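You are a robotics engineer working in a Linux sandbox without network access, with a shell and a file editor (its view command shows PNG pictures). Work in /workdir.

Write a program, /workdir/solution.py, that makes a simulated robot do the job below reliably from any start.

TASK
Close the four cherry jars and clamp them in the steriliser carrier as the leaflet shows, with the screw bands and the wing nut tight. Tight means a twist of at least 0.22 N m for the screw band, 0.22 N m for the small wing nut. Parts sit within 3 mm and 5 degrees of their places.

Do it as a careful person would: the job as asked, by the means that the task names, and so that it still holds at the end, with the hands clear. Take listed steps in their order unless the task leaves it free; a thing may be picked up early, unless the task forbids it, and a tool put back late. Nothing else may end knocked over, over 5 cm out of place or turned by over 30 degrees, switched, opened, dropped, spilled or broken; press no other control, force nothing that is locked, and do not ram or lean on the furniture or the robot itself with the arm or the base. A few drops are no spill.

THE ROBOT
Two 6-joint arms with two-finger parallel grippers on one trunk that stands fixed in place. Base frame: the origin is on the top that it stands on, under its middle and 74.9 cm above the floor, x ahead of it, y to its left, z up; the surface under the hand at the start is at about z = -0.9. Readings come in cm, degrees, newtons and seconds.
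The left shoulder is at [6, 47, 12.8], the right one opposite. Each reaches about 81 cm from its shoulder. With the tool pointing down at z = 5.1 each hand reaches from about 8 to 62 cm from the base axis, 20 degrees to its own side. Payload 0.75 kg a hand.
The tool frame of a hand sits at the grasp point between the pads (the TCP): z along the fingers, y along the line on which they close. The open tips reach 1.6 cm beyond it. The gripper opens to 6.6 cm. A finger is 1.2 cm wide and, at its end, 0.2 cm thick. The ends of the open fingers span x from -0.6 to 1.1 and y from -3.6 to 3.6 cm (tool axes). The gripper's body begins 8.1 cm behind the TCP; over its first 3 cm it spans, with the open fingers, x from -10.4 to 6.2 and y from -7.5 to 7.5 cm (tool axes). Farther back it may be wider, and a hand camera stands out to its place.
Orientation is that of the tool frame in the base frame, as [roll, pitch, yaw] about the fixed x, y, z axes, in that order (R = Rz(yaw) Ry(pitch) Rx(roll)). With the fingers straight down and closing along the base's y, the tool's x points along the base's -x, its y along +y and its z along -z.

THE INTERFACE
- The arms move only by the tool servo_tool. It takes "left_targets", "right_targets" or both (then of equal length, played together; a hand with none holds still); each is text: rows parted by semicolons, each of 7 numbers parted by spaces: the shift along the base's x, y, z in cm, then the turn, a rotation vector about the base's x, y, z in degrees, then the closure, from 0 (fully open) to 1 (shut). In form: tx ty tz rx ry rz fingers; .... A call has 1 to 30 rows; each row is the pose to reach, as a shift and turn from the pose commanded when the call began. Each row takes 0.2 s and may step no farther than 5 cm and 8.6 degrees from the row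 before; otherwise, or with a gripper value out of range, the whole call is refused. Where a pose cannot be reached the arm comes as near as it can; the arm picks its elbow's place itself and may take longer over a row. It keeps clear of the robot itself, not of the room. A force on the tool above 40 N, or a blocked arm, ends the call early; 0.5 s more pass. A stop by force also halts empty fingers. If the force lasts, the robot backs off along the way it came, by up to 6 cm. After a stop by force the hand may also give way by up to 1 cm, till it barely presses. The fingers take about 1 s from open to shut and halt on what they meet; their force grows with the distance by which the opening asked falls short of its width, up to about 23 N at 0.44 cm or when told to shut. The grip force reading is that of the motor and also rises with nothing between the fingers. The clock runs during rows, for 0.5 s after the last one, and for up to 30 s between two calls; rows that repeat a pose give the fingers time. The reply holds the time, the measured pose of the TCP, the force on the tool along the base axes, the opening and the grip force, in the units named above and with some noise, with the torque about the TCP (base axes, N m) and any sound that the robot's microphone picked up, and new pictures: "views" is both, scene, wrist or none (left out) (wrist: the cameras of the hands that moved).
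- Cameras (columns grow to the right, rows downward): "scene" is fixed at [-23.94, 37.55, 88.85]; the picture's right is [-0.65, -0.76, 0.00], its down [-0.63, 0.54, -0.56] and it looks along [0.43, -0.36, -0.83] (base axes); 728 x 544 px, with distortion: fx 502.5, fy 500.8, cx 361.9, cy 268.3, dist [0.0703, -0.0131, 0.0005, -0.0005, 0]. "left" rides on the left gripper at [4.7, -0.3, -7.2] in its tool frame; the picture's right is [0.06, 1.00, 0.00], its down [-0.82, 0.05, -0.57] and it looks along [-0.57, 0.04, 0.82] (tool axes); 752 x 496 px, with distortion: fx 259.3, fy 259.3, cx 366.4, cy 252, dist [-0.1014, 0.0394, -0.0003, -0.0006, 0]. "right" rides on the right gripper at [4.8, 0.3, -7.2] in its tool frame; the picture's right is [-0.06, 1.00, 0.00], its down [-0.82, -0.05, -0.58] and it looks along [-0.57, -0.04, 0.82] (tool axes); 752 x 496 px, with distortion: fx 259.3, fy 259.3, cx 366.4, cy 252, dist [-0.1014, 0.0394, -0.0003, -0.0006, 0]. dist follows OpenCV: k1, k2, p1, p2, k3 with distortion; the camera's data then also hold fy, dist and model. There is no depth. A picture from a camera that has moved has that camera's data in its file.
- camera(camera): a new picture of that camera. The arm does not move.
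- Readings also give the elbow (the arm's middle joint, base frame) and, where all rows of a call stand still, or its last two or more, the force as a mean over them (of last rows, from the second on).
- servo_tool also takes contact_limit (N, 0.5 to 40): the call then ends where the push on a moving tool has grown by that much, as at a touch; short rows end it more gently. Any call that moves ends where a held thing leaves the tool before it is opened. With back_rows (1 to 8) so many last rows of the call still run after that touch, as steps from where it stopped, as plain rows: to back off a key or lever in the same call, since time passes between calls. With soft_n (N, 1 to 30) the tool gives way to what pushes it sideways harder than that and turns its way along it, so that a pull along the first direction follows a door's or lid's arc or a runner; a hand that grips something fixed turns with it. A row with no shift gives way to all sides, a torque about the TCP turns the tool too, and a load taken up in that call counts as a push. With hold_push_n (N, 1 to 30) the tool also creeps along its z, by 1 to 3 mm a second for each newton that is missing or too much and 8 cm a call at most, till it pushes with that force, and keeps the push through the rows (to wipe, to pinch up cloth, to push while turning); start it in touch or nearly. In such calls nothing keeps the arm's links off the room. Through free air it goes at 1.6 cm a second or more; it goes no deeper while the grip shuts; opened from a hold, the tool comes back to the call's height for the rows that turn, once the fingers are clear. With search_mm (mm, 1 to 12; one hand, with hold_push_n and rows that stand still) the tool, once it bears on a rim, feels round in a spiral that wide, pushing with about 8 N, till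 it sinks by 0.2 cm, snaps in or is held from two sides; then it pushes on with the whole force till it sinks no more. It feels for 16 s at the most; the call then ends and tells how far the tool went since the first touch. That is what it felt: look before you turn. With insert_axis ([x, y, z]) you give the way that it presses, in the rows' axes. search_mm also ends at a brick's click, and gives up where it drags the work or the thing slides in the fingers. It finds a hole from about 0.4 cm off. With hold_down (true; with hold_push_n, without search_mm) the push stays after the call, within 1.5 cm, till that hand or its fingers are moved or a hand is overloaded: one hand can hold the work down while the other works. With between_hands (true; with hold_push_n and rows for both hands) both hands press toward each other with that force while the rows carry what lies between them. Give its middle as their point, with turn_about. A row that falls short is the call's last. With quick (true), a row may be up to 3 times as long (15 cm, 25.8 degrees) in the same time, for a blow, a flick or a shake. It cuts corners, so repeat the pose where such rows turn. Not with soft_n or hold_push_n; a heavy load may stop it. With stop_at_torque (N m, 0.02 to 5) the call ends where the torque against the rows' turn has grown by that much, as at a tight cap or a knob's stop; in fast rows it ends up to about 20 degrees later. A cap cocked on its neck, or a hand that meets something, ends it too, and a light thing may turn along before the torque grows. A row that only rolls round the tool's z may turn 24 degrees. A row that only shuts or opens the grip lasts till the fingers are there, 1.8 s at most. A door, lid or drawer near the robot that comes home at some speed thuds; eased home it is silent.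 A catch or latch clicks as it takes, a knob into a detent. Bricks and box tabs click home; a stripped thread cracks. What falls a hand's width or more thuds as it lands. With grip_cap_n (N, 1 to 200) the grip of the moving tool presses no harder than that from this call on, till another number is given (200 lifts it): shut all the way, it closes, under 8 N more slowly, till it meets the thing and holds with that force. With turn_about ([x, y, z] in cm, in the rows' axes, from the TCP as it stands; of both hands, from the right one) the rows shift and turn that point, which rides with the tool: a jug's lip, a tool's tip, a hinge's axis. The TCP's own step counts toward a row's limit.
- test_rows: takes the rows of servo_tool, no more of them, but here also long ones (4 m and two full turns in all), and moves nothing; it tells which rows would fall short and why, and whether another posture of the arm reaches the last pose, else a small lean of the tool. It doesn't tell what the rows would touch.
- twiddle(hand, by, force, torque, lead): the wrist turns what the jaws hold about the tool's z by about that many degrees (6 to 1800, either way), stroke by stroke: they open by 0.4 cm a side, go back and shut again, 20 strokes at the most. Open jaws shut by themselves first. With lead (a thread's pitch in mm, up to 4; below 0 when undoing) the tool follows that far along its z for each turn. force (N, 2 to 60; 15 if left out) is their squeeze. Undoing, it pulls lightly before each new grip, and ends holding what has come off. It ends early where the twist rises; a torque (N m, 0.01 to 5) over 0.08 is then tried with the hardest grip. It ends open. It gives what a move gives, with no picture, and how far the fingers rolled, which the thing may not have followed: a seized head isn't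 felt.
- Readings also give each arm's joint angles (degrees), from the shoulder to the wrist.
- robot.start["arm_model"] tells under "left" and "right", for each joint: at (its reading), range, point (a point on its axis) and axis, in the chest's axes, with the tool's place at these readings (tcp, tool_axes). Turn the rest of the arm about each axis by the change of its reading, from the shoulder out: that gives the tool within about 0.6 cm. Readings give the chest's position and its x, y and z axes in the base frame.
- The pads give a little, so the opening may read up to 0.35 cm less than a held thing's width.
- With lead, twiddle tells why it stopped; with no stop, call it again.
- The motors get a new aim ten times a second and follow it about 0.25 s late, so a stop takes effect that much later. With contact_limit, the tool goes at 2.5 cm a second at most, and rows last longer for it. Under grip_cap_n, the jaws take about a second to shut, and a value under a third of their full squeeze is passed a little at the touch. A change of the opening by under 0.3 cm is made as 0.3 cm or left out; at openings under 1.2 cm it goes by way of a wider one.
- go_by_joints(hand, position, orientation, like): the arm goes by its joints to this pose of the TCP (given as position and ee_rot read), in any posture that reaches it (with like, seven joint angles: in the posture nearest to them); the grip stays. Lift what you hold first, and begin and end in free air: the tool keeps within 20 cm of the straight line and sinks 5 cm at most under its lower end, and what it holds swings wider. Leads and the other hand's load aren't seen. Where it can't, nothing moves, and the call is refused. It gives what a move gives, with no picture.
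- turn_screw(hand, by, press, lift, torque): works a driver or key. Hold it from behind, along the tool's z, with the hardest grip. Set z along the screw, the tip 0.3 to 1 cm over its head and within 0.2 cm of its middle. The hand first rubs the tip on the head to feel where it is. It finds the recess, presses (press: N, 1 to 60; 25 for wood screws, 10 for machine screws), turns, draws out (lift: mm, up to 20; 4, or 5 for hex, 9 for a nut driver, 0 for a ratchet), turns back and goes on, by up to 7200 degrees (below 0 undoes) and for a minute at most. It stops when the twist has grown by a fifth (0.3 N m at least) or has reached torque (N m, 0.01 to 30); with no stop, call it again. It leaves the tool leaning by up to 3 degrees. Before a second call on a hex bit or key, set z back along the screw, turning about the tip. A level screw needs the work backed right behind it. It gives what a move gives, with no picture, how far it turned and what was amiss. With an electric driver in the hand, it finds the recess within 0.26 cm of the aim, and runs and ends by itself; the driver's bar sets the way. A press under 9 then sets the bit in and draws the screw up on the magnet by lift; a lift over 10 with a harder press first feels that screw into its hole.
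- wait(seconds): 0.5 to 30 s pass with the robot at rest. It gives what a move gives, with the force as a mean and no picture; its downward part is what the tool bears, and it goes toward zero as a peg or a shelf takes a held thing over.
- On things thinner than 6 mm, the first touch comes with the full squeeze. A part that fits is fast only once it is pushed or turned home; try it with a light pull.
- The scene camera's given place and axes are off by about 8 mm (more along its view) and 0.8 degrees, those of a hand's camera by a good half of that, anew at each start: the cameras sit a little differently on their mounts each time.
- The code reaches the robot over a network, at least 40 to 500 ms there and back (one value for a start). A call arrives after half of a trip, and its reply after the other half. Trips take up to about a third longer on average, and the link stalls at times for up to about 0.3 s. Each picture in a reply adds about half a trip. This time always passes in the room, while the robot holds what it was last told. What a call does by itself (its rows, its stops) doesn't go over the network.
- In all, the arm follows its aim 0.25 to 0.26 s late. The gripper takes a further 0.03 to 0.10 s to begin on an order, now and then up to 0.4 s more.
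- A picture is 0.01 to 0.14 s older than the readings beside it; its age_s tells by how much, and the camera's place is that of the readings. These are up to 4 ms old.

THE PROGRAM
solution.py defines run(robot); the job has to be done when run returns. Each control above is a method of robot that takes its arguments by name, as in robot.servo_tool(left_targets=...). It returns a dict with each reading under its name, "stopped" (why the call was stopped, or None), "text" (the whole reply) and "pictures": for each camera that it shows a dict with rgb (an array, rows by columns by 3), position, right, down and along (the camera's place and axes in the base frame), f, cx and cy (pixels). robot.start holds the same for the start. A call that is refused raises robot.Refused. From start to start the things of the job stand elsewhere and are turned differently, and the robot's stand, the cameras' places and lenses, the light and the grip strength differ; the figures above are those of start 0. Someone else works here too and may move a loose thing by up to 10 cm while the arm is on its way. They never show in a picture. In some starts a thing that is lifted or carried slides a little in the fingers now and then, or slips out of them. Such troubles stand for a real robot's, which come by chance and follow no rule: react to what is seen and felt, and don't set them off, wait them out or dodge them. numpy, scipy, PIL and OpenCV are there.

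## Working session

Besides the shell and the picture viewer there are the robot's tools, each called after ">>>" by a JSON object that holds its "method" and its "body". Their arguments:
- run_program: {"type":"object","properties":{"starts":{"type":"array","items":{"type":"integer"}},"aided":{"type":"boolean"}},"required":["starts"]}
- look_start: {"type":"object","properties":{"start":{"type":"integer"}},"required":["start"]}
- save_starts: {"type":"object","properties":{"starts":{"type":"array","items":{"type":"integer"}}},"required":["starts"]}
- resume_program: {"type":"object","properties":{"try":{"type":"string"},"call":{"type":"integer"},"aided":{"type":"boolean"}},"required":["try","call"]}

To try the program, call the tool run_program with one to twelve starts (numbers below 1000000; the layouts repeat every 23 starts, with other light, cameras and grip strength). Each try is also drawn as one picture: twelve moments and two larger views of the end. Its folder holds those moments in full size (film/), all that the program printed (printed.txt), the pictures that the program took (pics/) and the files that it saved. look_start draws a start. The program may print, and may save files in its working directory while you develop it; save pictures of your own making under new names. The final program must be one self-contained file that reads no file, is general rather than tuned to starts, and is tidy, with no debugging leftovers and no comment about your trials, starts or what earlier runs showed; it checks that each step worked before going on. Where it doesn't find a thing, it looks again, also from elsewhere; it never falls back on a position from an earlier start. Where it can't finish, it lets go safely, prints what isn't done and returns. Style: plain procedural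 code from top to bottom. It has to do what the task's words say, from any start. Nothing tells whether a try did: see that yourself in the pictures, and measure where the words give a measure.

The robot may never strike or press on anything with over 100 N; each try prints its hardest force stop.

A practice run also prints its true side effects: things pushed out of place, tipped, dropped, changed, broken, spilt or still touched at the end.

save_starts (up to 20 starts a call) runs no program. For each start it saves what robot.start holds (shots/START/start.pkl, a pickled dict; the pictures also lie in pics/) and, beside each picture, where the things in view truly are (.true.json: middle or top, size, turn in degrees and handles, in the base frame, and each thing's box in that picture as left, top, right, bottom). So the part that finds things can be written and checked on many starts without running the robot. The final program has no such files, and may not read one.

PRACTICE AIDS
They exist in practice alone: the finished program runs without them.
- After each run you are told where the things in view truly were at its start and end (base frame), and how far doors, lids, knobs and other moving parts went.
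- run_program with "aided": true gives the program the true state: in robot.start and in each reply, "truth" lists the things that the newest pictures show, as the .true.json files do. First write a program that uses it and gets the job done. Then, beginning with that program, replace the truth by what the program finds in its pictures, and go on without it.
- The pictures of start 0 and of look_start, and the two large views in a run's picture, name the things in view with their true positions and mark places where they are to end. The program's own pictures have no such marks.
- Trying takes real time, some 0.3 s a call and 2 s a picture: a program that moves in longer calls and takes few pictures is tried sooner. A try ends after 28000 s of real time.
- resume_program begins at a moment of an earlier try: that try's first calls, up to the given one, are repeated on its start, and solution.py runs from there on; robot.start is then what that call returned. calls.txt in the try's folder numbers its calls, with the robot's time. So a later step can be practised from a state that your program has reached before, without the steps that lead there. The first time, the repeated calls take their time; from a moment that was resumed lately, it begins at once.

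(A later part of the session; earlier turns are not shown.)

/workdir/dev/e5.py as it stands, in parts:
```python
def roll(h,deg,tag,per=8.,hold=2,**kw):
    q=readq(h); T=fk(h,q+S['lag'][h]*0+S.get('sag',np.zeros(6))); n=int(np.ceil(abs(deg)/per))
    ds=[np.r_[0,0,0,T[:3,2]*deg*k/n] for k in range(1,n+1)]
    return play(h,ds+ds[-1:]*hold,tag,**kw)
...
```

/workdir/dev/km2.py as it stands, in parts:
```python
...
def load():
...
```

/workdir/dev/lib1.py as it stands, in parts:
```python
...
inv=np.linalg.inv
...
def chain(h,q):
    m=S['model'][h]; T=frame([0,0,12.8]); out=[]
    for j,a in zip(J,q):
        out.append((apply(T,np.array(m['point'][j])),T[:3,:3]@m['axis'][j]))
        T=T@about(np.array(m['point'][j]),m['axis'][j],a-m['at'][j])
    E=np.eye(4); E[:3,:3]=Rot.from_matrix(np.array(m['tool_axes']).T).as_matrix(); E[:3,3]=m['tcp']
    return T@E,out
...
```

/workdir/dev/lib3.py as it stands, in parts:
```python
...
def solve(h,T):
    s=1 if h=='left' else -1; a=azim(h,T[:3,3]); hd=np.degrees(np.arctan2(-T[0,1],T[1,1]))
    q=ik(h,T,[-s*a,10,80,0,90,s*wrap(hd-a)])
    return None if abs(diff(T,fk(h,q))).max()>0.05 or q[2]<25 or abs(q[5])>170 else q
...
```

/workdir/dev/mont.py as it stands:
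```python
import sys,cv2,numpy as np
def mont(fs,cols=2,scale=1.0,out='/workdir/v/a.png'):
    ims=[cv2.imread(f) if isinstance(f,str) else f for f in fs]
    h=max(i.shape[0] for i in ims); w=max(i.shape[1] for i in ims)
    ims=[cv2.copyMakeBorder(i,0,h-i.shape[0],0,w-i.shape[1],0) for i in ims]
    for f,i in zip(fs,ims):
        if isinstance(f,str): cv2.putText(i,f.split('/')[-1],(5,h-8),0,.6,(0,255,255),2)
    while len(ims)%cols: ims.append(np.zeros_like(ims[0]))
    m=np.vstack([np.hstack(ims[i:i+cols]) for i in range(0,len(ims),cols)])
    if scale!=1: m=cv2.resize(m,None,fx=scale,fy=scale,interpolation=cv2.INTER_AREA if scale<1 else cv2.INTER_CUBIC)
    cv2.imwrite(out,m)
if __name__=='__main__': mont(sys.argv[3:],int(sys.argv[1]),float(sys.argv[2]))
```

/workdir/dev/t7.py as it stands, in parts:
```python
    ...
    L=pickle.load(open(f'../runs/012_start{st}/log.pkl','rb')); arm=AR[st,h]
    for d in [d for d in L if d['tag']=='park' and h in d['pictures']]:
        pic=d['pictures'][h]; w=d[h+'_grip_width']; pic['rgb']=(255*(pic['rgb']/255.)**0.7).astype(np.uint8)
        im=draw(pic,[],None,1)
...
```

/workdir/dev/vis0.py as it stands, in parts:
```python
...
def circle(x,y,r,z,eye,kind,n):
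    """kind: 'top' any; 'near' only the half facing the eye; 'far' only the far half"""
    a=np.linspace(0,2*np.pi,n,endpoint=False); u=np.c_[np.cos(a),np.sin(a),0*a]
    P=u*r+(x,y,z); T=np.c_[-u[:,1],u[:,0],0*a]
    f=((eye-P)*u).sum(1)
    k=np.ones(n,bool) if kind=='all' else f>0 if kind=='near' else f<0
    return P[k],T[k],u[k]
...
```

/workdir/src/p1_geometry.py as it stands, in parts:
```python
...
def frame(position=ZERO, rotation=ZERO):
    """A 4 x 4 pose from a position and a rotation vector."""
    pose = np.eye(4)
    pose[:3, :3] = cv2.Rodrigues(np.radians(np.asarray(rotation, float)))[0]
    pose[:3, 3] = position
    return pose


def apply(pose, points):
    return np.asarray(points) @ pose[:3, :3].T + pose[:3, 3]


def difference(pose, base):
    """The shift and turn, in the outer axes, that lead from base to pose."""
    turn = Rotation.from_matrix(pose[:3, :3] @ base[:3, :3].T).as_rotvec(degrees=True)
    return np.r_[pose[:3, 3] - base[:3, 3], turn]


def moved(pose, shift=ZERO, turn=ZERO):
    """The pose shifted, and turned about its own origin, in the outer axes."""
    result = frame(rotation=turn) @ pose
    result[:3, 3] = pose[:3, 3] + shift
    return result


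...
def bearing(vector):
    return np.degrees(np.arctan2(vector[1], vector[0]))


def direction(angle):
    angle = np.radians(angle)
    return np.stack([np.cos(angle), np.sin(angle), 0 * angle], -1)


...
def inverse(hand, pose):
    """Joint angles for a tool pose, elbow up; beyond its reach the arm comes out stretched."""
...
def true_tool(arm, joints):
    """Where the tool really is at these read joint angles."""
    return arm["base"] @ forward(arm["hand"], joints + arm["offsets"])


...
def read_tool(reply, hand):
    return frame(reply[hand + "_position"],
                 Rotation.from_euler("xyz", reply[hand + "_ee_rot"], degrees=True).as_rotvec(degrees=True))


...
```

View /workdir/v/a.png

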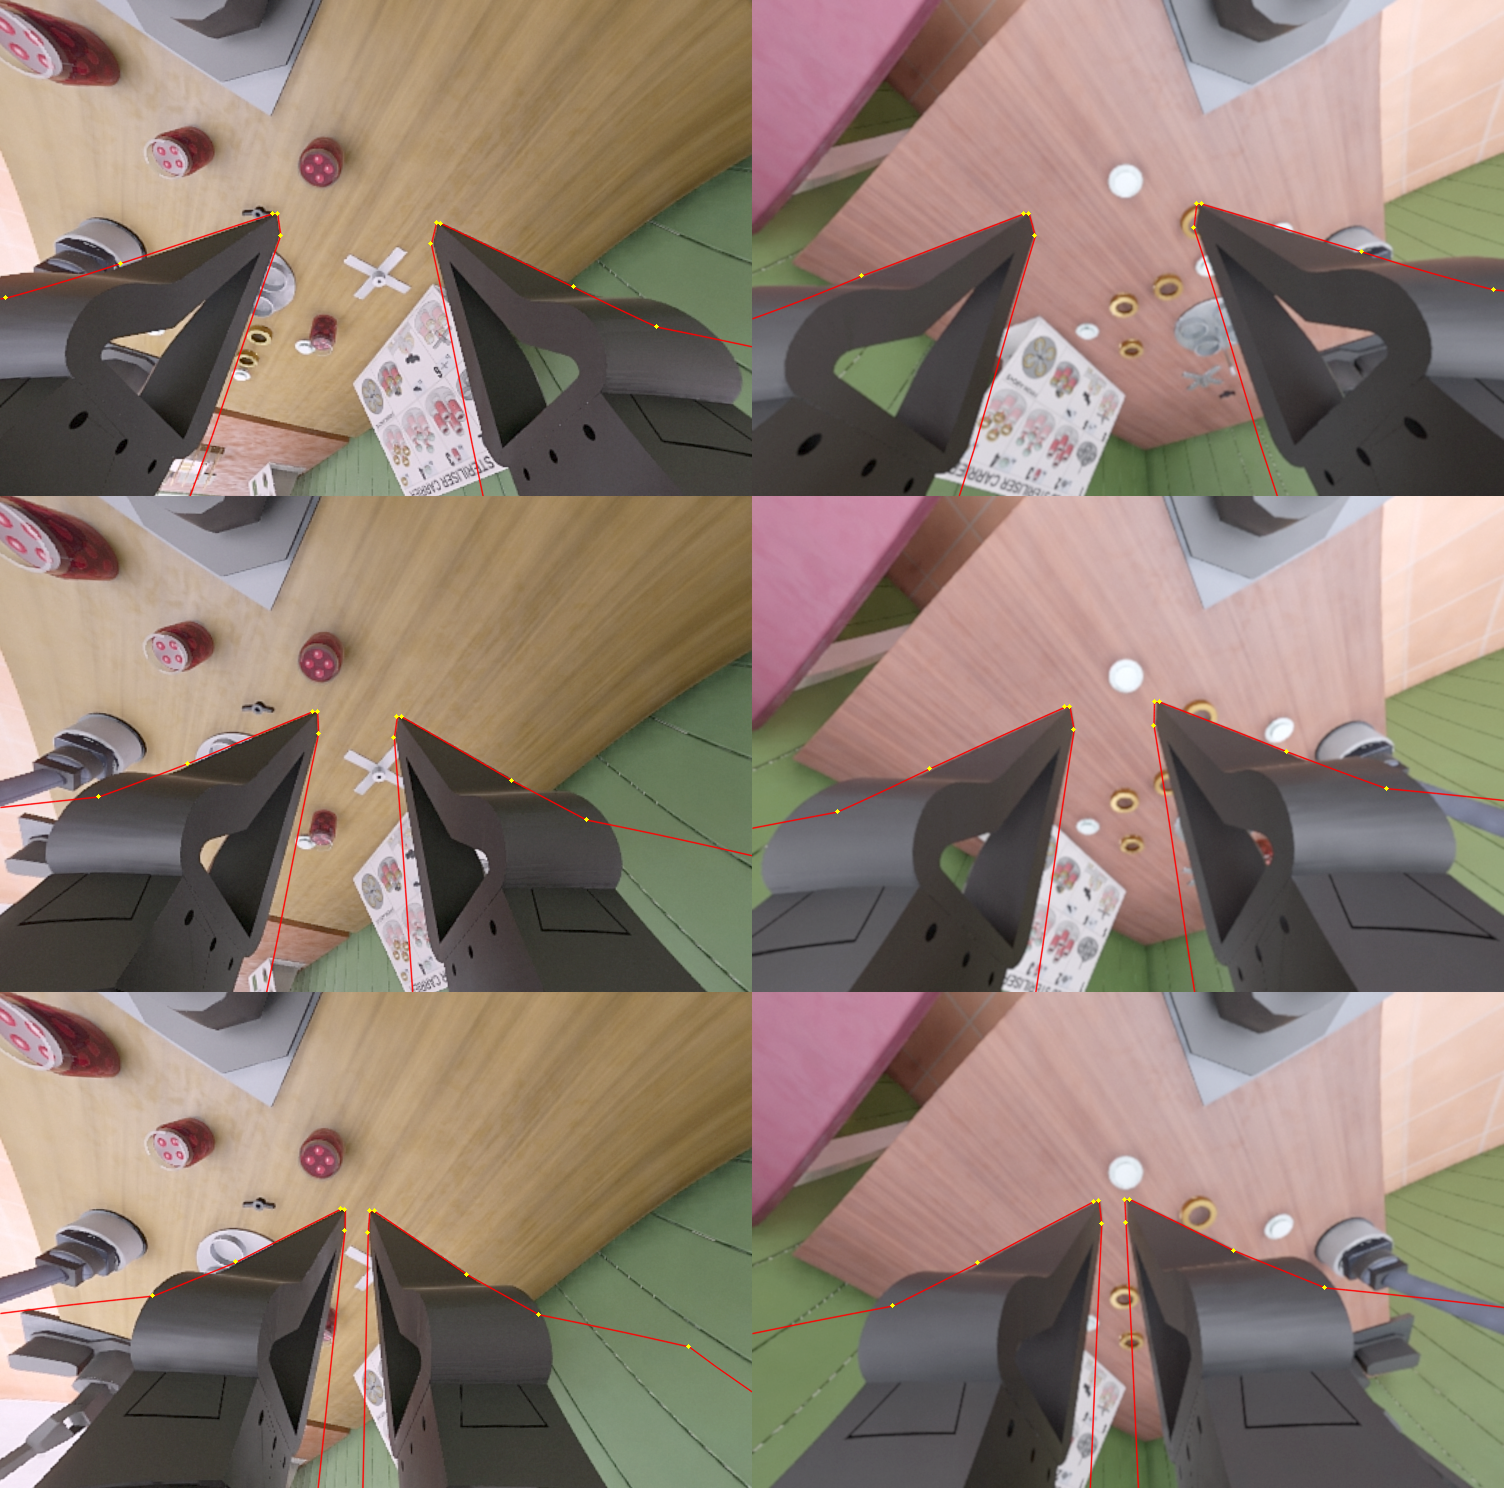

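```bash
cd /workdir/src; cat > p2_vision.py <<'EOF'


# ---------------------------------------------------------------- the parts

# A finger's outline in the tool frame, with y counted from its pad.
FINGER = np.array([[-0.25, 0, 1.6], [0.8, 0, 1.6], [0.8, 0.2, 1.6], [1.9, 2.2, -3.4],
                   [2.15, 4.3, -4.0], [1.5, 4.3, -8.0], [-2.2, 0, -8.0]])
WELLS = [(4.2, 4.2), (-4.2, 4.2), (-4.2, -4.2), (4.2, -4.2)]


def spokes(corners, count):
    """The lines along a chain of corners, repeated evenly round z."""
    chains = [apply(frame(rotation=Z * 360 * k / count), corners) for k in range(count)]
    return [line for chain in chains for line in zip(chain, chain[1:])]


# Each shape stands on its foot. Its edges are rings (x, y, radius, z, side that shows: 1 near,
# -1 far, 0 both), walls (radius, z from, z to) and lines; its solids are tubes (x, y, inner and
# outer radius, z from, z to). It is sought by its edges at one level and by its tone.
SHAPES = {
    "carrier": {
        "rings": [(0, 0, 9.725, 0.7, 0)] + [(x, y, r, 2.38, side) for x, y in WELLS for r, side in ((2.885, -1), (3.195, 1))],
        "walls": [], "lines": [],
        "solids": [(0, 0, 0, 9.7, 0, 0.68), (0, 0, 0, 0.45, 0, 12.5)] + [(x, y, 2.89, 3.19, 0, 2.38) for x, y in WELLS],
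        "level": 2.38, "period": 90, "tone": "pale"},
    "jar": {
        "rings": [(0, 0, 2.8, 0.1, 1), (0, 0, 2.5, 7.2, 0)], "walls": [(2.8, 0.5, 5.2)], "lines": [],
        "solids": [(0, 0, 0, 2.78, 0, 5.5), (0, 0, 2.2, 2.48, 5.5, 7.2)],
        "level": 3.0, "period": 0, "tone": "red"},
    "stopper": {
        "rings": [(0, 0, 2.49, 1.18, -1), (0, 0, 2.49, 1.05, 1)], "walls": [], "lines": [],
        "solids": [(0, 0, 0, 2.48, 0.6, 1.18), (0, 0, 0, 1.55, 0, 1.9)],
        "level": 1.15, "period": 0, "tone": "pale"},
    "band": {
        "rings": [(0, 0, 2.83, 1.65, 0), (0, 0, 1.83, 1.65, 0)], "walls": [], "lines": [],
        "solids": [(0, 0, 1.84, 2.82, 1.5, 1.65), (0, 0, 2.6, 2.82, 0, 1.65)],
        "level": 1.65, "period": 0, "tone": "gold"},
    "cross": {
        "rings": [(0, 0, 1.1, 2.2, 0)], "walls": [],
        "lines": spokes([(1.2, 1, 0.3), (7.2, 1, 0.3), (7.2, -1, 0.3), (1.2, -1, 0.3)], 4),
        "solids": [(0, 0, 0, 1.08, 0, 2.2)] + [(*direction(a)[:2] * r, 0, 0.98, 0, 0.28) for a in (0, 90, 180, 270) for r in (1.7, 3.2, 4.7, 6.2)],
        "level": 0.3, "period": 90, "tone": "pale"},
    "nut": {
        "rings": [(0, 0, 0.9, 1.2, 0)], "walls": [],
        "lines": spokes([(0.9, 0.3, 1.2), (2.7, 0.3, 1.2), (2.7, -0.3, 1.2), (0.9, -0.3, 1.2)], 2),
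        "solids": [(0, 0, 0, 0.88, 0, 1.2)] + [(x, 0, 0, 0.28, 0, 1.2) for x in (-2.4, -1.9, -1.4, 1.4, 1.9, 2.4)],
        "level": 1.0, "period": 180, "tone": "dark"},
}


def edges_of(kind, eye):
    """Points and tangents along the edges of a shape, as an eye in the shape's frame sees them."""
    shape = SHAPES[kind]
    points, tangents, lines = [], [], list(shape["lines"])
    for x, y, radius, z, side in shape["rings"]:
        outward = direction(np.linspace(0, 360, int(24 + 12 * radius), endpoint=False))
        ring = outward * radius + (x, y, z)
        shows = ((eye - ring) * outward).sum(1) * side >= 0
        points.append(ring[shows])
        tangents.append(np.cross(Z, outward[shows]))
    for radius, low, high in shape["walls"]:
        if norm(eye[:2]) > radius:
            for side in (-1, 1):
                foot = radius * direction(bearing(eye) + side * np.degrees(np.arccos(radius / norm(eye[:2]))))
                lines.append((foot + low * Z, foot + high * Z))
    for start, end in lines:
        run = np.linspace(start, end, int(norm(end - start) / 0.25) + 3)[1:-1]
        points.append(run)
        tangents.append(np.tile((end - start) / norm(end - start), (len(run), 1)))
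    return np.vstack(points), np.vstack(tangents)


def hidden(points, eye, parts):
    """Which points are covered, for that eye, by the solids of the parts."""
    covered = np.zeros(len(points), bool)
    for part in parts:
        inward = inv(part["pose"])
        sight = apply(inward, eye) - apply(inward, points) + 1e-9
        start = apply(inward, points) + 0.08 * sight / norm(sight, axis=1, keepdims=True)
        for x, y, inner, outer, low, high in SHAPES[part["kind"]]["solids"]:
            enter, leave = np.clip(np.sort((np.array([[low], [high]]) - start[:, 2]) / sight[:, 2], axis=0), 0, 1)
            offset, across = start[:, :2] - (x, y), sight[:, :2]
            closest = np.clip(-(offset * across).sum(1) / (across ** 2).sum(1), enter, leave)
            radii = norm(offset + np.array([enter, closest, leave])[..., None] * across, axis=2)
            covered |= (leave > enter) & (radii[1] < outer) & (radii.max(0) > inner)
    return covered


# ---------------------------------------------------------------- measuring in pictures

def make_view(arm, reply):
    picture = reply["pictures"][arm["hand"]]
    return {"arm": arm, "lens": {key: picture[key] for key in ("f", "fy", "cx", "cy", "dist")},
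            "image": cv2.GaussianBlur(picture["rgb"].astype(np.float32), (0, 0), 0.6),
            "joints": inverse(arm["hand"], read_tool(reply, arm["hand"])),
            "opening": reply[arm["hand"] + "_grip_width"]}


def camera_of(view):
    return true_tool(view["arm"], view["joints"]) @ view["arm"]["mount"]


def project(view, camera, points):
    lens = view["lens"]
    local = apply(inv(camera), points)
    depth = np.maximum(local[..., 2], 0.05)
    x, y = local[..., 0] / depth, local[..., 1] / depth
    k1, k2, p1, p2, k3 = lens["dist"]
    r2 = np.minimum(x * x + y * y, 4.5)
    scale = 1 + r2 * (k1 + r2 * (k2 + r2 * k3))
    return np.stack([lens["cx"] + lens["f"] * (x * scale + 2 * p1 * x * y + p2 * (r2 + 2 * x * x)),
                     lens["cy"] + lens["fy"] * (y * scale + 2 * p2 * x * y + p1 * (r2 + 2 * y * y))], -1)


def sample(image, pixels, how=cv2.INTER_LINEAR):
    pixels = np.clip(pixels, -1e4, 1e4).astype(np.float32)
    return cv2.remap(image, pixels[..., 0], pixels[..., 1], how, borderMode=cv2.BORDER_REPLICATE)


def clear_of_fingers(view):
    """A mask of the pixels that show neither a finger nor the picture's border."""
    mask = np.zeros(view["image"].shape[:2], np.uint8)
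    mask[4:-4, 4:-4] = 1
    for side in (-1, 1):
        corners = (FINGER + Y * view["opening"] / 2) * (1, side, 1)
        outline = np.vstack([np.linspace(a, b, 6) for a, b in zip(corners, np.roll(corners, -1, 0))])
        polygon = [np.clip(project(view, view["arm"]["mount"], outline), -1e4, 1e4).round().astype(np.int32)]
        cv2.fillPoly(mask, polygon, 0)
        cv2.polylines(mask, polygon, True, 0, 9)
    return mask


def visible_edges(view, parts, others=()):
    """The parts' edge points that show in a view, with their pixels and the edges' normals there."""
    camera = camera_of(view)
    points, ahead = [], []
    for part in parts:
        edge, tangents = edges_of(part["kind"], apply(inv(part["pose"]), camera[:3, 3]))
        points.append(apply(part["pose"], edge))
        ahead.append(apply(part["pose"], edge + 0.01 * tangents))
    points = np.vstack(points)
    pixels = project(view, camera, points)
    normals = (project(view, camera, np.vstack(ahead)) - pixels)[:, ::-1] * (1, -1)
    normals /= norm(normals, axis=1, keepdims=True) + 1e-12
    shows = sample(clear_of_fingers(view), pixels[None], cv2.INTER_NEAREST)[0] > 0
    shows &= ~hidden(points, camera[:3, 3], [*parts, *others])
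    return points[shows], pixels[shows], normals[shows]


def seek_edges(view, pixels, normals, reach):
    """How far along each normal the likeliest edge lies, in pixels, and how clear it is (0 to 1)."""
    steps = np.arange(-reach - 1.5, reach + 1.51, 0.5)
    line = pixels[:, None] + steps[:, None] * normals[:, None]
    along = normals[:, None, ::-1] * (1, -1)
    profile = np.mean([sample(view["image"], line + k * along, cv2.INTER_CUBIC) for k in (-1.5, 0, 1.5)], 0)
    slope = np.sqrt(((profile[:, 2:] - profile[:, :-2]) ** 2).mean(2))
    before, here, after, steps = slope[:, :-2], slope[:, 1:-1], slope[:, 2:], steps[2:-2]
    peak = (here >= before) & (here > after) & (here > 2.0)
    best = np.arange(len(pixels)), (peak * np.sqrt(here) * np.exp(-1.4 * (steps / reach) ** 2)).argmax(1)
    fine = 0.25 * (before - after)[best] / np.minimum((before + after - 2 * here)[best], -1e-6)
    return (steps[best[1]] + fine) * peak[best], np.minimum(here[best] / 10, 1) * peak[best]


def fit(view, parts, spread, others=(), reaches=(6, 4, 3, 2)):
    """Move the parts as one onto their edges in a view.

    spread tells how far off the first part may be, in its three shifts and three turns. Returns
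    that part's pose, the share of the edges that was found, and the fit's information matrix.
    """
    start = parts[0]["pose"]
    pose, camera = start, camera_of(view)
    prior = np.diag(np.asarray(spread, float) ** -2)
    for reach in reaches:
        placed = [dict(part, pose=pose @ inv(start) @ part["pose"]) for part in parts]
        points, pixels, normals = visible_edges(view, placed, others)
        if len(points) < 12:
            return start, 0.0, prior
        offsets, clarity = seek_edges(view, pixels, normals, reach)
        rates = ((project(view, camera, points[:, None] + 0.01 * np.eye(3)) - pixels[:, None]) * normals[:, None]).sum(2) / 0.01
        rates = np.c_[rates, np.radians(np.cross(points - pose[:3, 3], rates))]
        step = np.zeros(6)
        for width in reach * np.array([1, 0.6, 0.4, 0.3, 0.25]):
            weighted = rates.T * clarity / (1 + ((offsets - rates @ step) / width) ** 2)
            information = weighted @ rates + prior
            step = np.linalg.solve(information, weighted @ offsets - prior @ difference(pose, start))
        pose = moved(pose, step[:3], step[3:])
    return pose, np.mean((clarity > 0.3) & (abs(offsets - rates @ step) < 1)), information


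# ---------------------------------------------------------------- finding parts on the table

CELL = 0.2


def table_map(views, low, high, height):
    """The views seen from straight above at one height: a grid, its edge directions and its tones."""
    xs, ys = np.meshgrid(np.arange(low[0], high[0], CELL), np.arange(low[1], high[1], CELL))
    grid = np.stack([xs, ys, np.full_like(xs, height)], -1)
    total, sums = np.full(xs.shape, 0.02), 0
    for view in views:
        camera = camera_of(view)
        pixels = project(view, camera, grid)
        shows = cv2.erode(sample(clear_of_fingers(view), pixels, cv2.INTER_NEAREST), np.ones((3, 3)))
        weight = shows * ((camera[2, 3] - height) / norm(grid - camera[:3, 3], axis=2)) ** 4
        flat = np.log(cv2.GaussianBlur(sample(view["image"], pixels), (0, 0), 0.7) + 10)
        slope = (cv2.Scharr(flat, -1, 1, 0) + 1j * cv2.Scharr(flat, -1, 0, 1)) / 32
        edge = (slope ** 2).mean(2) / ((abs(slope) ** 2).mean(2) + 0.035 ** 2)
        wood = np.log(np.median(view["image"][:200:4, ::4], (0, 1)) + 10)
        red, green, blue = np.moveaxis(flat, 2, 0)
        pale = np.clip(1.5 - 2 * (red - blue) / max(wood[0] - wood[2], 0.3), 0, 1)
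        crimson = np.clip((red - 2 * green + blue - 0.35) / 0.3, 0, 1)
        dark = np.clip((wood[0] - red - 0.2) / 0.4, 0, 1) * np.clip((0.45 - red + green) / 0.2, 0, 1)
        gold = np.clip((2 * green - red - blue + 0.05) / 0.2, 0, 1) * (1 - pale)
        sums = sums + weight * np.array([edge, pale, crimson, dark, gold])
        total += weight
    return grid, dict(zip(("edge", "pale", "red", "dark", "gold"), sums / total))


def spot(kind, views, low, high, table):
    """Likely poses of a kind of part on the table between two corners, as (score, pose), best first."""
    shape = SHAPES[kind]
    grid, maps = table_map(views, low, high, table + shape["level"])
    sides = [edges_of(kind, 1e3 * (Z + 0.1 * side * X)) for side in (-1, 1)]
    points, tangents = np.concatenate(sides, axis=1)
    level = abs(points[:, 2] - shape["level"]) < (0.4 if kind != "jar" else -1)
    half = int((abs(points[:, :2]).max() + 1.5) / CELL)
    cells = np.dstack(np.meshgrid(*[np.arange(-half, half + 1) * CELL] * 2))
    yaws = np.arange(0, shape["period"] or 1, 4 if kind != "nut" else 10)
    scores = []
    for yaw in yaws:
        turn = frame(rotation=Z * yaw)
        outline, body = np.zeros(cells.shape[:2], complex), np.zeros(cells.shape[:2], np.uint8)
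        column, row, _ = (apply(turn, points[level]) / CELL + half).round().astype(int).T
        np.add.at(outline, (row, column), -(apply(turn, tangents[level]) @ (1, -1j, 0)) ** 2 / max(level.sum(), 1))
        for x, y, inner, outer, _, _ in shape["solids"]:
            radius = norm(cells - apply(turn, (x, y, 0))[:2], axis=2)
            body |= (radius >= inner) & (radius <= outer)
        gap = cv2.distanceTransform(1 - body, cv2.DIST_L2, 3) * CELL
        around = (gap > 0.6) & (gap < 1.4)
        tone = fftconvolve(maps[shape["tone"]].real, body / body.sum() - 0.6 * around / around.sum(), "same")
        edge = fftconvolve(maps["edge"], outline, "same").real if level.any() else tone
        scores.append(np.sqrt(np.maximum(edge, 0) * np.maximum(tone, 0)))
    score, yaw = np.max(scores, 0), yaws[np.argmax(scores, 0)]
    peaks = np.argwhere((score >= cv2.dilate(score, np.ones((35, 35)))) & (score > 0.1))
    found = [(score[r, c], frame((*grid[r, c, :2], table), Z * yaw[r, c])) for r, c in peaks]
    return sorted(found, key=lambda entry: -entry[0])
EOF
cd ../dev; cat > off.py <<'EOF'
import pickle,sys,time
from mont import mont
for f in ('p1_geometry','p2_vision'): exec(open(f'/workdir/src/{f}.py').read())
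np.set_printoptions(precision=2,suppress=True,linewidth=220,legacy='1.25')
KIND={'small cherry jar':'jar','glass stopper':'stopper','hold-down cross':'cross','screw band':'band','small wing nut':'nut','steriliser carrier':'carrier','leaflet':'leaflet'}
def loadrun(st,run='012'):
    L=pickle.load(open(f'/workdir/runs/{run}_start{st}/log.pkl','rb')); B=pickle.load(open(f'/workdir/dev/ba_012_start{st}.pkl','rb'))
    parts=[dict(kind=KIND[t['name']],pose=frame([*t['centre'][:2],B['z0']],Z*t['yaw'])) for t in B['th']]
    return L,parts,B['z0']
def overlay(view,parts,others=(),z=3,pad=15,size=None,col=(0,255,0)):
    _,uv,_=visible_edges(view,parts,others); im=view['image'][...,::-1].astype(np.uint8)
    if not len(uv): return np.zeros((10,10,3),np.uint8)
    lo,hi=uv.min(0)-pad,uv.max(0)+pad
    if size: z=size/(hi-lo).max(); c=(lo+hi)/2; lo=c-size/z/2; hi=c+size/z/2
    im=cv2.warpAffine(im,np.array([[z,0,-lo[0]*z],[0,z,-lo[1]*z]]),tuple(((hi-lo)*z).round().astype(int)),flags=cv2.INTER_CUBIC)
    for u in uv: cv2.circle(im,tuple(((u-lo)*z*16).astype(int)),14,col,-1,cv2.LINE_AA,4)
    return im
EOF
cat > t8.py <<'EOF'
from off import *
AR=pickle.load(open('arms_true.pkl','rb'))
for st in map(int,sys.argv[1:]):
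    L,parts,z0=loadrun(st)
    V=[make_view(AR[st,h],d) for d in L for h in SIDE if h in d['pictures'] and d['tag'] in ('survey','calib','')]
    for kind,n in (('jar',4),('stopper',4),('band',4),('cross',1),('nut',1)):
        t=time.time(); F=spot(kind,V,(-12,-55),(70,60),z0); T=[p['pose'] for p in parts if p['kind']==kind]
        e=[min(norm(P[:2,3]-t[:2,3]) for t in T) for s,P in F]
        print(st,kind,' '.join('%.2f(%.1f)'%(s,d) if d<2.5 else 'X%.2f[%.0f,%.0f]'%(s,*P[:2,3]) for (s,P),d in zip(F[:n+3],e)),'t=%.1f'%(time.time()-t))
EOF
export OMP_NUM_THREADS=1; (python3 t8.py 0 1 2 3 >a.txt & python3 t8.py 4 6 7 8 >b.txt; wait); cat a.txt b.txt
```

```text
0 jar 0.60(0.2) 0.54(0.1) 0.54(0.4) 0.52(0.2) X0.26[68,-2] t=1.3
0 stopper 0.98(0.0) 0.97(0.1) 0.96(0.1) 0.96(0.1) X0.49[65,-16] X0.46[24,-0] X0.46[15,-38] t=1.2
0 band 0.83(0.1) 0.74(0.2) 0.74(0.1) 0.71(0.1) X0.12[-9,32] X0.12[-12,24] t=1.2
0 cross 0.88(0.2) X0.32[28,4] X0.32[62,17] X0.29[65,-11] t=1.7
0 nut 0.63(0.4) X0.47[16,46] X0.42[-3,-35] X0.42[17,-45] t=1.5
1 jar 0.69(0.1) 0.65(1.5) 0.63(0.4) 0.51(1.1) X0.22[66,1] t=1.1
1 stopper 0.96(0.1) 0.95(0.1) 0.95(0.1) 0.94(0.0) X0.46[64,-13] X0.45[20,2] X0.44[29,11] t=1.1
1 band 0.61(0.0) 0.58(0.1) 0.58(0.1) 0.35(1.1) X0.27[20,-43] X0.25[48,26] X0.25[-8,27] t=1.2
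1 cross 0.90(0.1) X0.30[58,19] X0.30[62,-8] X0.30[16,43] t=1.8
1 nut 0.68(0.1) X0.46[-10,-35] X0.45[8,41] X0.43[17,46] t=1.6
2 jar 0.49(0.6) 0.35(0.6) 0.27(1.2) 0.13(0.4) t=1.1
2 stopper 0.96(0.1) 0.95(0.0) 0.95(0.0) 0.94(0.1) X0.49[27,1] X0.47[37,1] X0.46[36,10] t=1.1
2 band 0.75(0.0) 0.75(0.1) 0.74(0.1) 0.73(0.1) X0.24[14,58] X0.24[49,30] X0.24[56,30] t=1.2
2 cross 0.89(0.0) X0.37[65,27] X0.32[32,5] X0.30[23,5] t=1.7
2 nut 0.62(0.1) X0.43[7,-41] X0.42[16,-45] X0.41[17,47] t=1.5
3 jar 0.44(0.5) 0.43(0.6) 0.36(0.6) 0.28(1.1) t=1.1
3 stopper 0.97(0.1) 0.96(0.1) 0.95(0.2) 0.95(0.1) X0.51[67,-21] X0.46[15,-38] X0.45[15,38] t=1.3
3 band 0.93(0.1) 0.87(0.1) 0.81(0.1) 0.64(0.3) X0.18[-7,31] X0.12[14,53] t=1.2
3 cross 0.88(0.1) X0.30[68,12] X0.30[9,37] X0.29[30,2] t=1.7
3 nut 0.48(0.2) X0.42[16,-45] X0.42[7,-41] X0.41[16,46] t=1.4
4 jar 0.47(0.3) X0.42[21,-54] 0.37(0.4) 0.31(0.1) X0.30[68,-1] 0.26(0.3) X0.11[67,-50] t=1.2
4 stopper 0.97(0.0) 0.96(0.1) 0.95(0.1) 0.93(0.1) X0.45[25,4] X0.45[34,13] X0.45[34,4] t=1.2
4 band 0.89(0.1) 0.88(0.1) 0.87(0.1) 0.84(0.2) X0.13[-11,30] X0.12[67,-10] t=1.2
4 cross 0.87(0.1) X0.32[29,8] X0.31[64,19] X0.31[64,15] t=1.7
4 nut 0.61(0.4) X0.48[7,-41] X0.46[7,41] X0.39[16,50] t=1.6
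6 jar 0.76(0.3) 0.73(0.2) 0.66(0.1) 0.54(0.4) X0.36[18,-54] X0.22[66,12] t=1.1
6 stopper 0.97(0.1) 0.96(0.1) 0.93(0.1) 0.93(0.1) X0.46[25,3] X0.46[35,11] X0.45[26,11] t=1.1
6 band 0.79(0.1) 0.79(0.0) 0.75(0.1) 0.55(0.2) X0.17[15,57] X0.16[64,1] X0.16[19,-49] t=1.2
6 cross 0.87(0.0) X0.33[64,28] X0.31[30,7] X0.30[60,3] t=1.8
6 nut 0.67(0.1) X0.45[8,41] X0.44[16,46] X0.42[16,-48] t=1.5
7 jar 0.72(0.1) 0.71(0.1) 0.65(0.0) 0.63(0.4) X0.10[20,-54] t=1.1
7 stopper 0.95(0.1) 0.95(0.1) 0.94(0.0) 0.93(0.0) X0.46[29,2] X0.46[15,-38] X0.45[37,11] t=1.1
7 band 0.89(0.0) 0.86(0.1) 0.78(0.1) 0.73(0.1) X0.12[-8,32] t=1.1
7 cross 0.88(0.1) X0.31[32,6] X0.29[68,15] X0.28[24,5] t=1.6
7 nut 0.63(0.2) X0.40[16,-47] X0.39[5,1] X0.38[11,44] t=1.4
8 jar 0.41(0.7) X0.26[66,-11] 0.26(0.4) 0.17(0.9) t=1.1
8 stopper 0.97(0.0) 0.97(0.0) 0.95(0.1) 0.94(0.1) X0.46[23,-4] X0.45[59,-23] X0.45[32,4] t=1.2
8 band 0.78(0.1) 0.78(0.1) 0.77(0.1) 0.75(0.1) X0.22[14,57] X0.19[64,-21] X0.18[-9,30] t=1.1
8 cross 0.88(0.0) X0.31[27,-1] X0.31[65,9] X0.29[60,-15] t=1.6
8 nut 0.66(0.0) X0.42[16,46] X0.37[-3,-41] X0.37[11,43] t=1.4
```

```bash
cd /workdir/dev; cat > t9.py <<'EOF'
from off import *
AR=pickle.load(open('arms_true.pkl','rb'))
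a=direction(np.arange(0,360,30.))
PT={'jar':np.vstack([a*r+Z*3 for r in (1,2)]),'band':a*2.3+Z*1.65,'nut':np.array([[x,0,1] for x in (-2,-1.5,-1,1,1.5,2)]),'carrier':a*9+Z*.7,'stopper':a*1+Z*1.9}
ims=[]
for st in (0,1,2,3,4,6,7,8):
    L,parts,z0=loadrun(st); best={}
    for h in SIDE:
        V=[make_view(AR[st,h],d) for d in L if h in d['pictures'] and d['tag'] in ('survey','calib','')]
        out='%d %s'%(st,h[0])
        for kind in ('wood',*PT):
            c=[]
            for v in V:
                if kind=='wood': c.append(np.median(v['image'][:200:4,::4],(0,1))[None]); continue
                for p in parts:
                    if p['kind']==kind and norm(camera_of(v)[:3,3]-p['pose'][:3,3])<55:
                        uv=project(v,camera_of(v),apply(p['pose'],PT[kind]))[None]; c.append(sample(v['image'],uv)[0][sample(clear_of_fingers(v),uv,0)[0]>0])
            c=np.log(np.vstack(c+[np.zeros((0,3))])+10)
            if len(c)<3: continue
            f=np.c_[c[:,0],c[:,0]-c[:,1],c[:,1]-c[:,2]]; m=np.median(f,0); s=np.percentile(f,[15,85],axis=0)
            out+=' |%s %.1f %.2f %.2f'%(kind[:3],*m)+(' (%.2f..%.2f)'%tuple(s[:,1]) if kind=='jar' else ' (%.1f..%.1f)'%tuple(s[:,0]) if kind=='nut' else '')
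        print(out)
        for v in V:
            for p in parts:
                if p['kind'] in ('jar','nut','cross'):
                    d=norm(camera_of(v)[:3,3]-p['pose'][:3,3]); uv=project(v,camera_of(v),apply(p['pose'],a*(7 if p['kind']=='cross' else 3)+Z*(4 if p['kind']=='jar' else 0)))[None]
                    if sample(clear_of_fingers(v),uv,0).all() and d<best.get(p['kind'],[99])[0]: best[p['kind']]=(d,v,p)
    ims.append([overlay(best[k][1],[best[k][2]],size=188,pad=8) for k in ('jar','cross','nut')])
mont([i[k] for k in range(3) for i in ims],8)
EOF
python3 t9.py
```

```text
0 l |woo 5.0 0.28 0.15 |jar 4.5 0.70 0.01 (0.33..0.92) |ban 5.5 0.11 0.22 |nut 4.0 0.06 -0.08 (3.6..4.6) |car 5.4 0.02 -0.07 |sto 5.4 -0.00 -0.03
0 r |woo 5.0 0.30 0.12 |jar 4.4 0.83 -0.07 (0.44..1.02) |ban 5.5 0.15 0.22 |nut 3.6 0.13 -0.11 (3.5..3.7) |car 5.1 0.03 -0.12 |sto 5.3 0.00 -0.07
1 l |woo 5.2 0.20 0.27 |jar 4.5 0.77 -0.09 (0.36..0.97) |ban 5.3 0.13 0.38 |nut 4.5 0.05 -0.08 (4.2..5.0) |car 5.3 0.04 -0.09 |sto 5.5 0.02 -0.05
1 r |woo 5.3 0.10 0.41 |jar 4.6 0.63 0.07 (0.27..0.80) |ban 5.4 0.04 0.50 |nut 4.3 0.03 0.10 (4.0..4.6) |car 5.2 -0.03 0.08 |sto 5.6 -0.00 0.02
2 l |woo 4.8 0.16 0.25 |jar 4.2 0.60 0.14 (0.19..0.85) |ban 5.0 0.08 0.42 |nut 3.8 -0.05 -0.03 (3.5..4.1) |car 4.9 -0.10 -0.02 |sto 5.2 -0.14 0.01
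2 r |woo 4.8 0.15 0.23 |jar 4.1 0.54 0.11 (0.26..0.72) |ban 5.1 0.07 0.37 |nut 3.5 0.00 0.01 (3.3..3.7) |car 4.9 -0.07 0.01 |sto 5.3 -0.10 0.03
3 l |woo 5.1 0.27 0.15 |jar 4.5 0.68 0.16 (0.33..0.89) |ban 5.4 0.14 0.34 |nut 4.3 0.03 0.00 (4.1..4.6) |car 5.4 -0.00 0.01 |sto 5.4 -0.03 0.03
3 r |woo 5.0 0.25 0.13 |jar 4.4 0.73 0.15 (0.26..0.91) |ban 5.4 0.07 0.30 |nut 3.9 0.09 0.00 (3.6..4.0) |car 5.2 -0.04 -0.06 |sto 5.3 -0.07 -0.05
4 l |woo 5.1 0.29 0.04 |jar 4.6 0.67 0.08 (0.24..0.94) |ban 5.4 0.15 0.26 |nut 3.7 0.09 -0.07 (3.4..4.4) |car 5.3 0.02 -0.07 |sto 5.5 0.01 -0.04
4 r |woo 5.2 0.26 0.04 |jar 4.6 0.76 0.07 (0.41..0.96) |ban 5.5 0.16 0.40 |nut 3.8 0.14 -0.08 (3.7..3.9) |car 5.3 -0.02 -0.07 |sto 5.5 -0.03 -0.02
6 l |woo 5.1 0.22 0.20 |jar 4.6 0.80 -0.20 (0.35..1.06) |ban 5.3 0.04 0.30 |nut 4.3 -0.00 -0.05 (4.0..4.6) |car 5.2 -0.05 -0.02 |sto 5.5 -0.08 0.02
6 r |woo 4.9 0.13 0.21 |jar 4.3 0.62 -0.09 (0.28..0.86) |ban 5.2 -0.03 0.29 |nut 3.7 -0.02 -0.04 (3.4..4.0) |car 4.9 -0.10 -0.04 |sto 5.3 -0.13 -0.01
7 l |woo 5.2 0.28 0.17 |jar 4.7 0.92 -0.18 (0.43..1.28) |ban 5.3 0.14 0.41 |nut 4.4 0.05 -0.03 (4.1..4.6) |car 5.4 0.02 -0.01 |sto 5.4 -0.00 0.01
7 r |woo 5.1 0.24 0.09 |jar 4.5 0.86 -0.16 (0.45..1.10) |ban 5.3 0.08 0.28 |nut 4.2 0.03 -0.11 (3.9..4.4) |car 5.2 0.01 -0.10 |sto 5.3 -0.01 -0.09
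8 l |woo 4.9 0.15 0.19 |jar 4.4 0.61 0.22 (0.27..0.79) |ban 5.3 0.02 0.40 |nut 4.0 -0.01 0.02 (3.3..4.4) |car 5.2 -0.04 0.01 |sto 5.4 -0.08 0.04
8 r |woo 4.8 0.12 0.23 |jar 4.2 0.60 0.19 (0.24..0.82) |ban 5.1 0.01 0.57 |nut 3.9 -0.06 0.03 (3.6..4.1) |car 4.9 -0.09 0.04 |sto 5.2 -0.12 0.08
```

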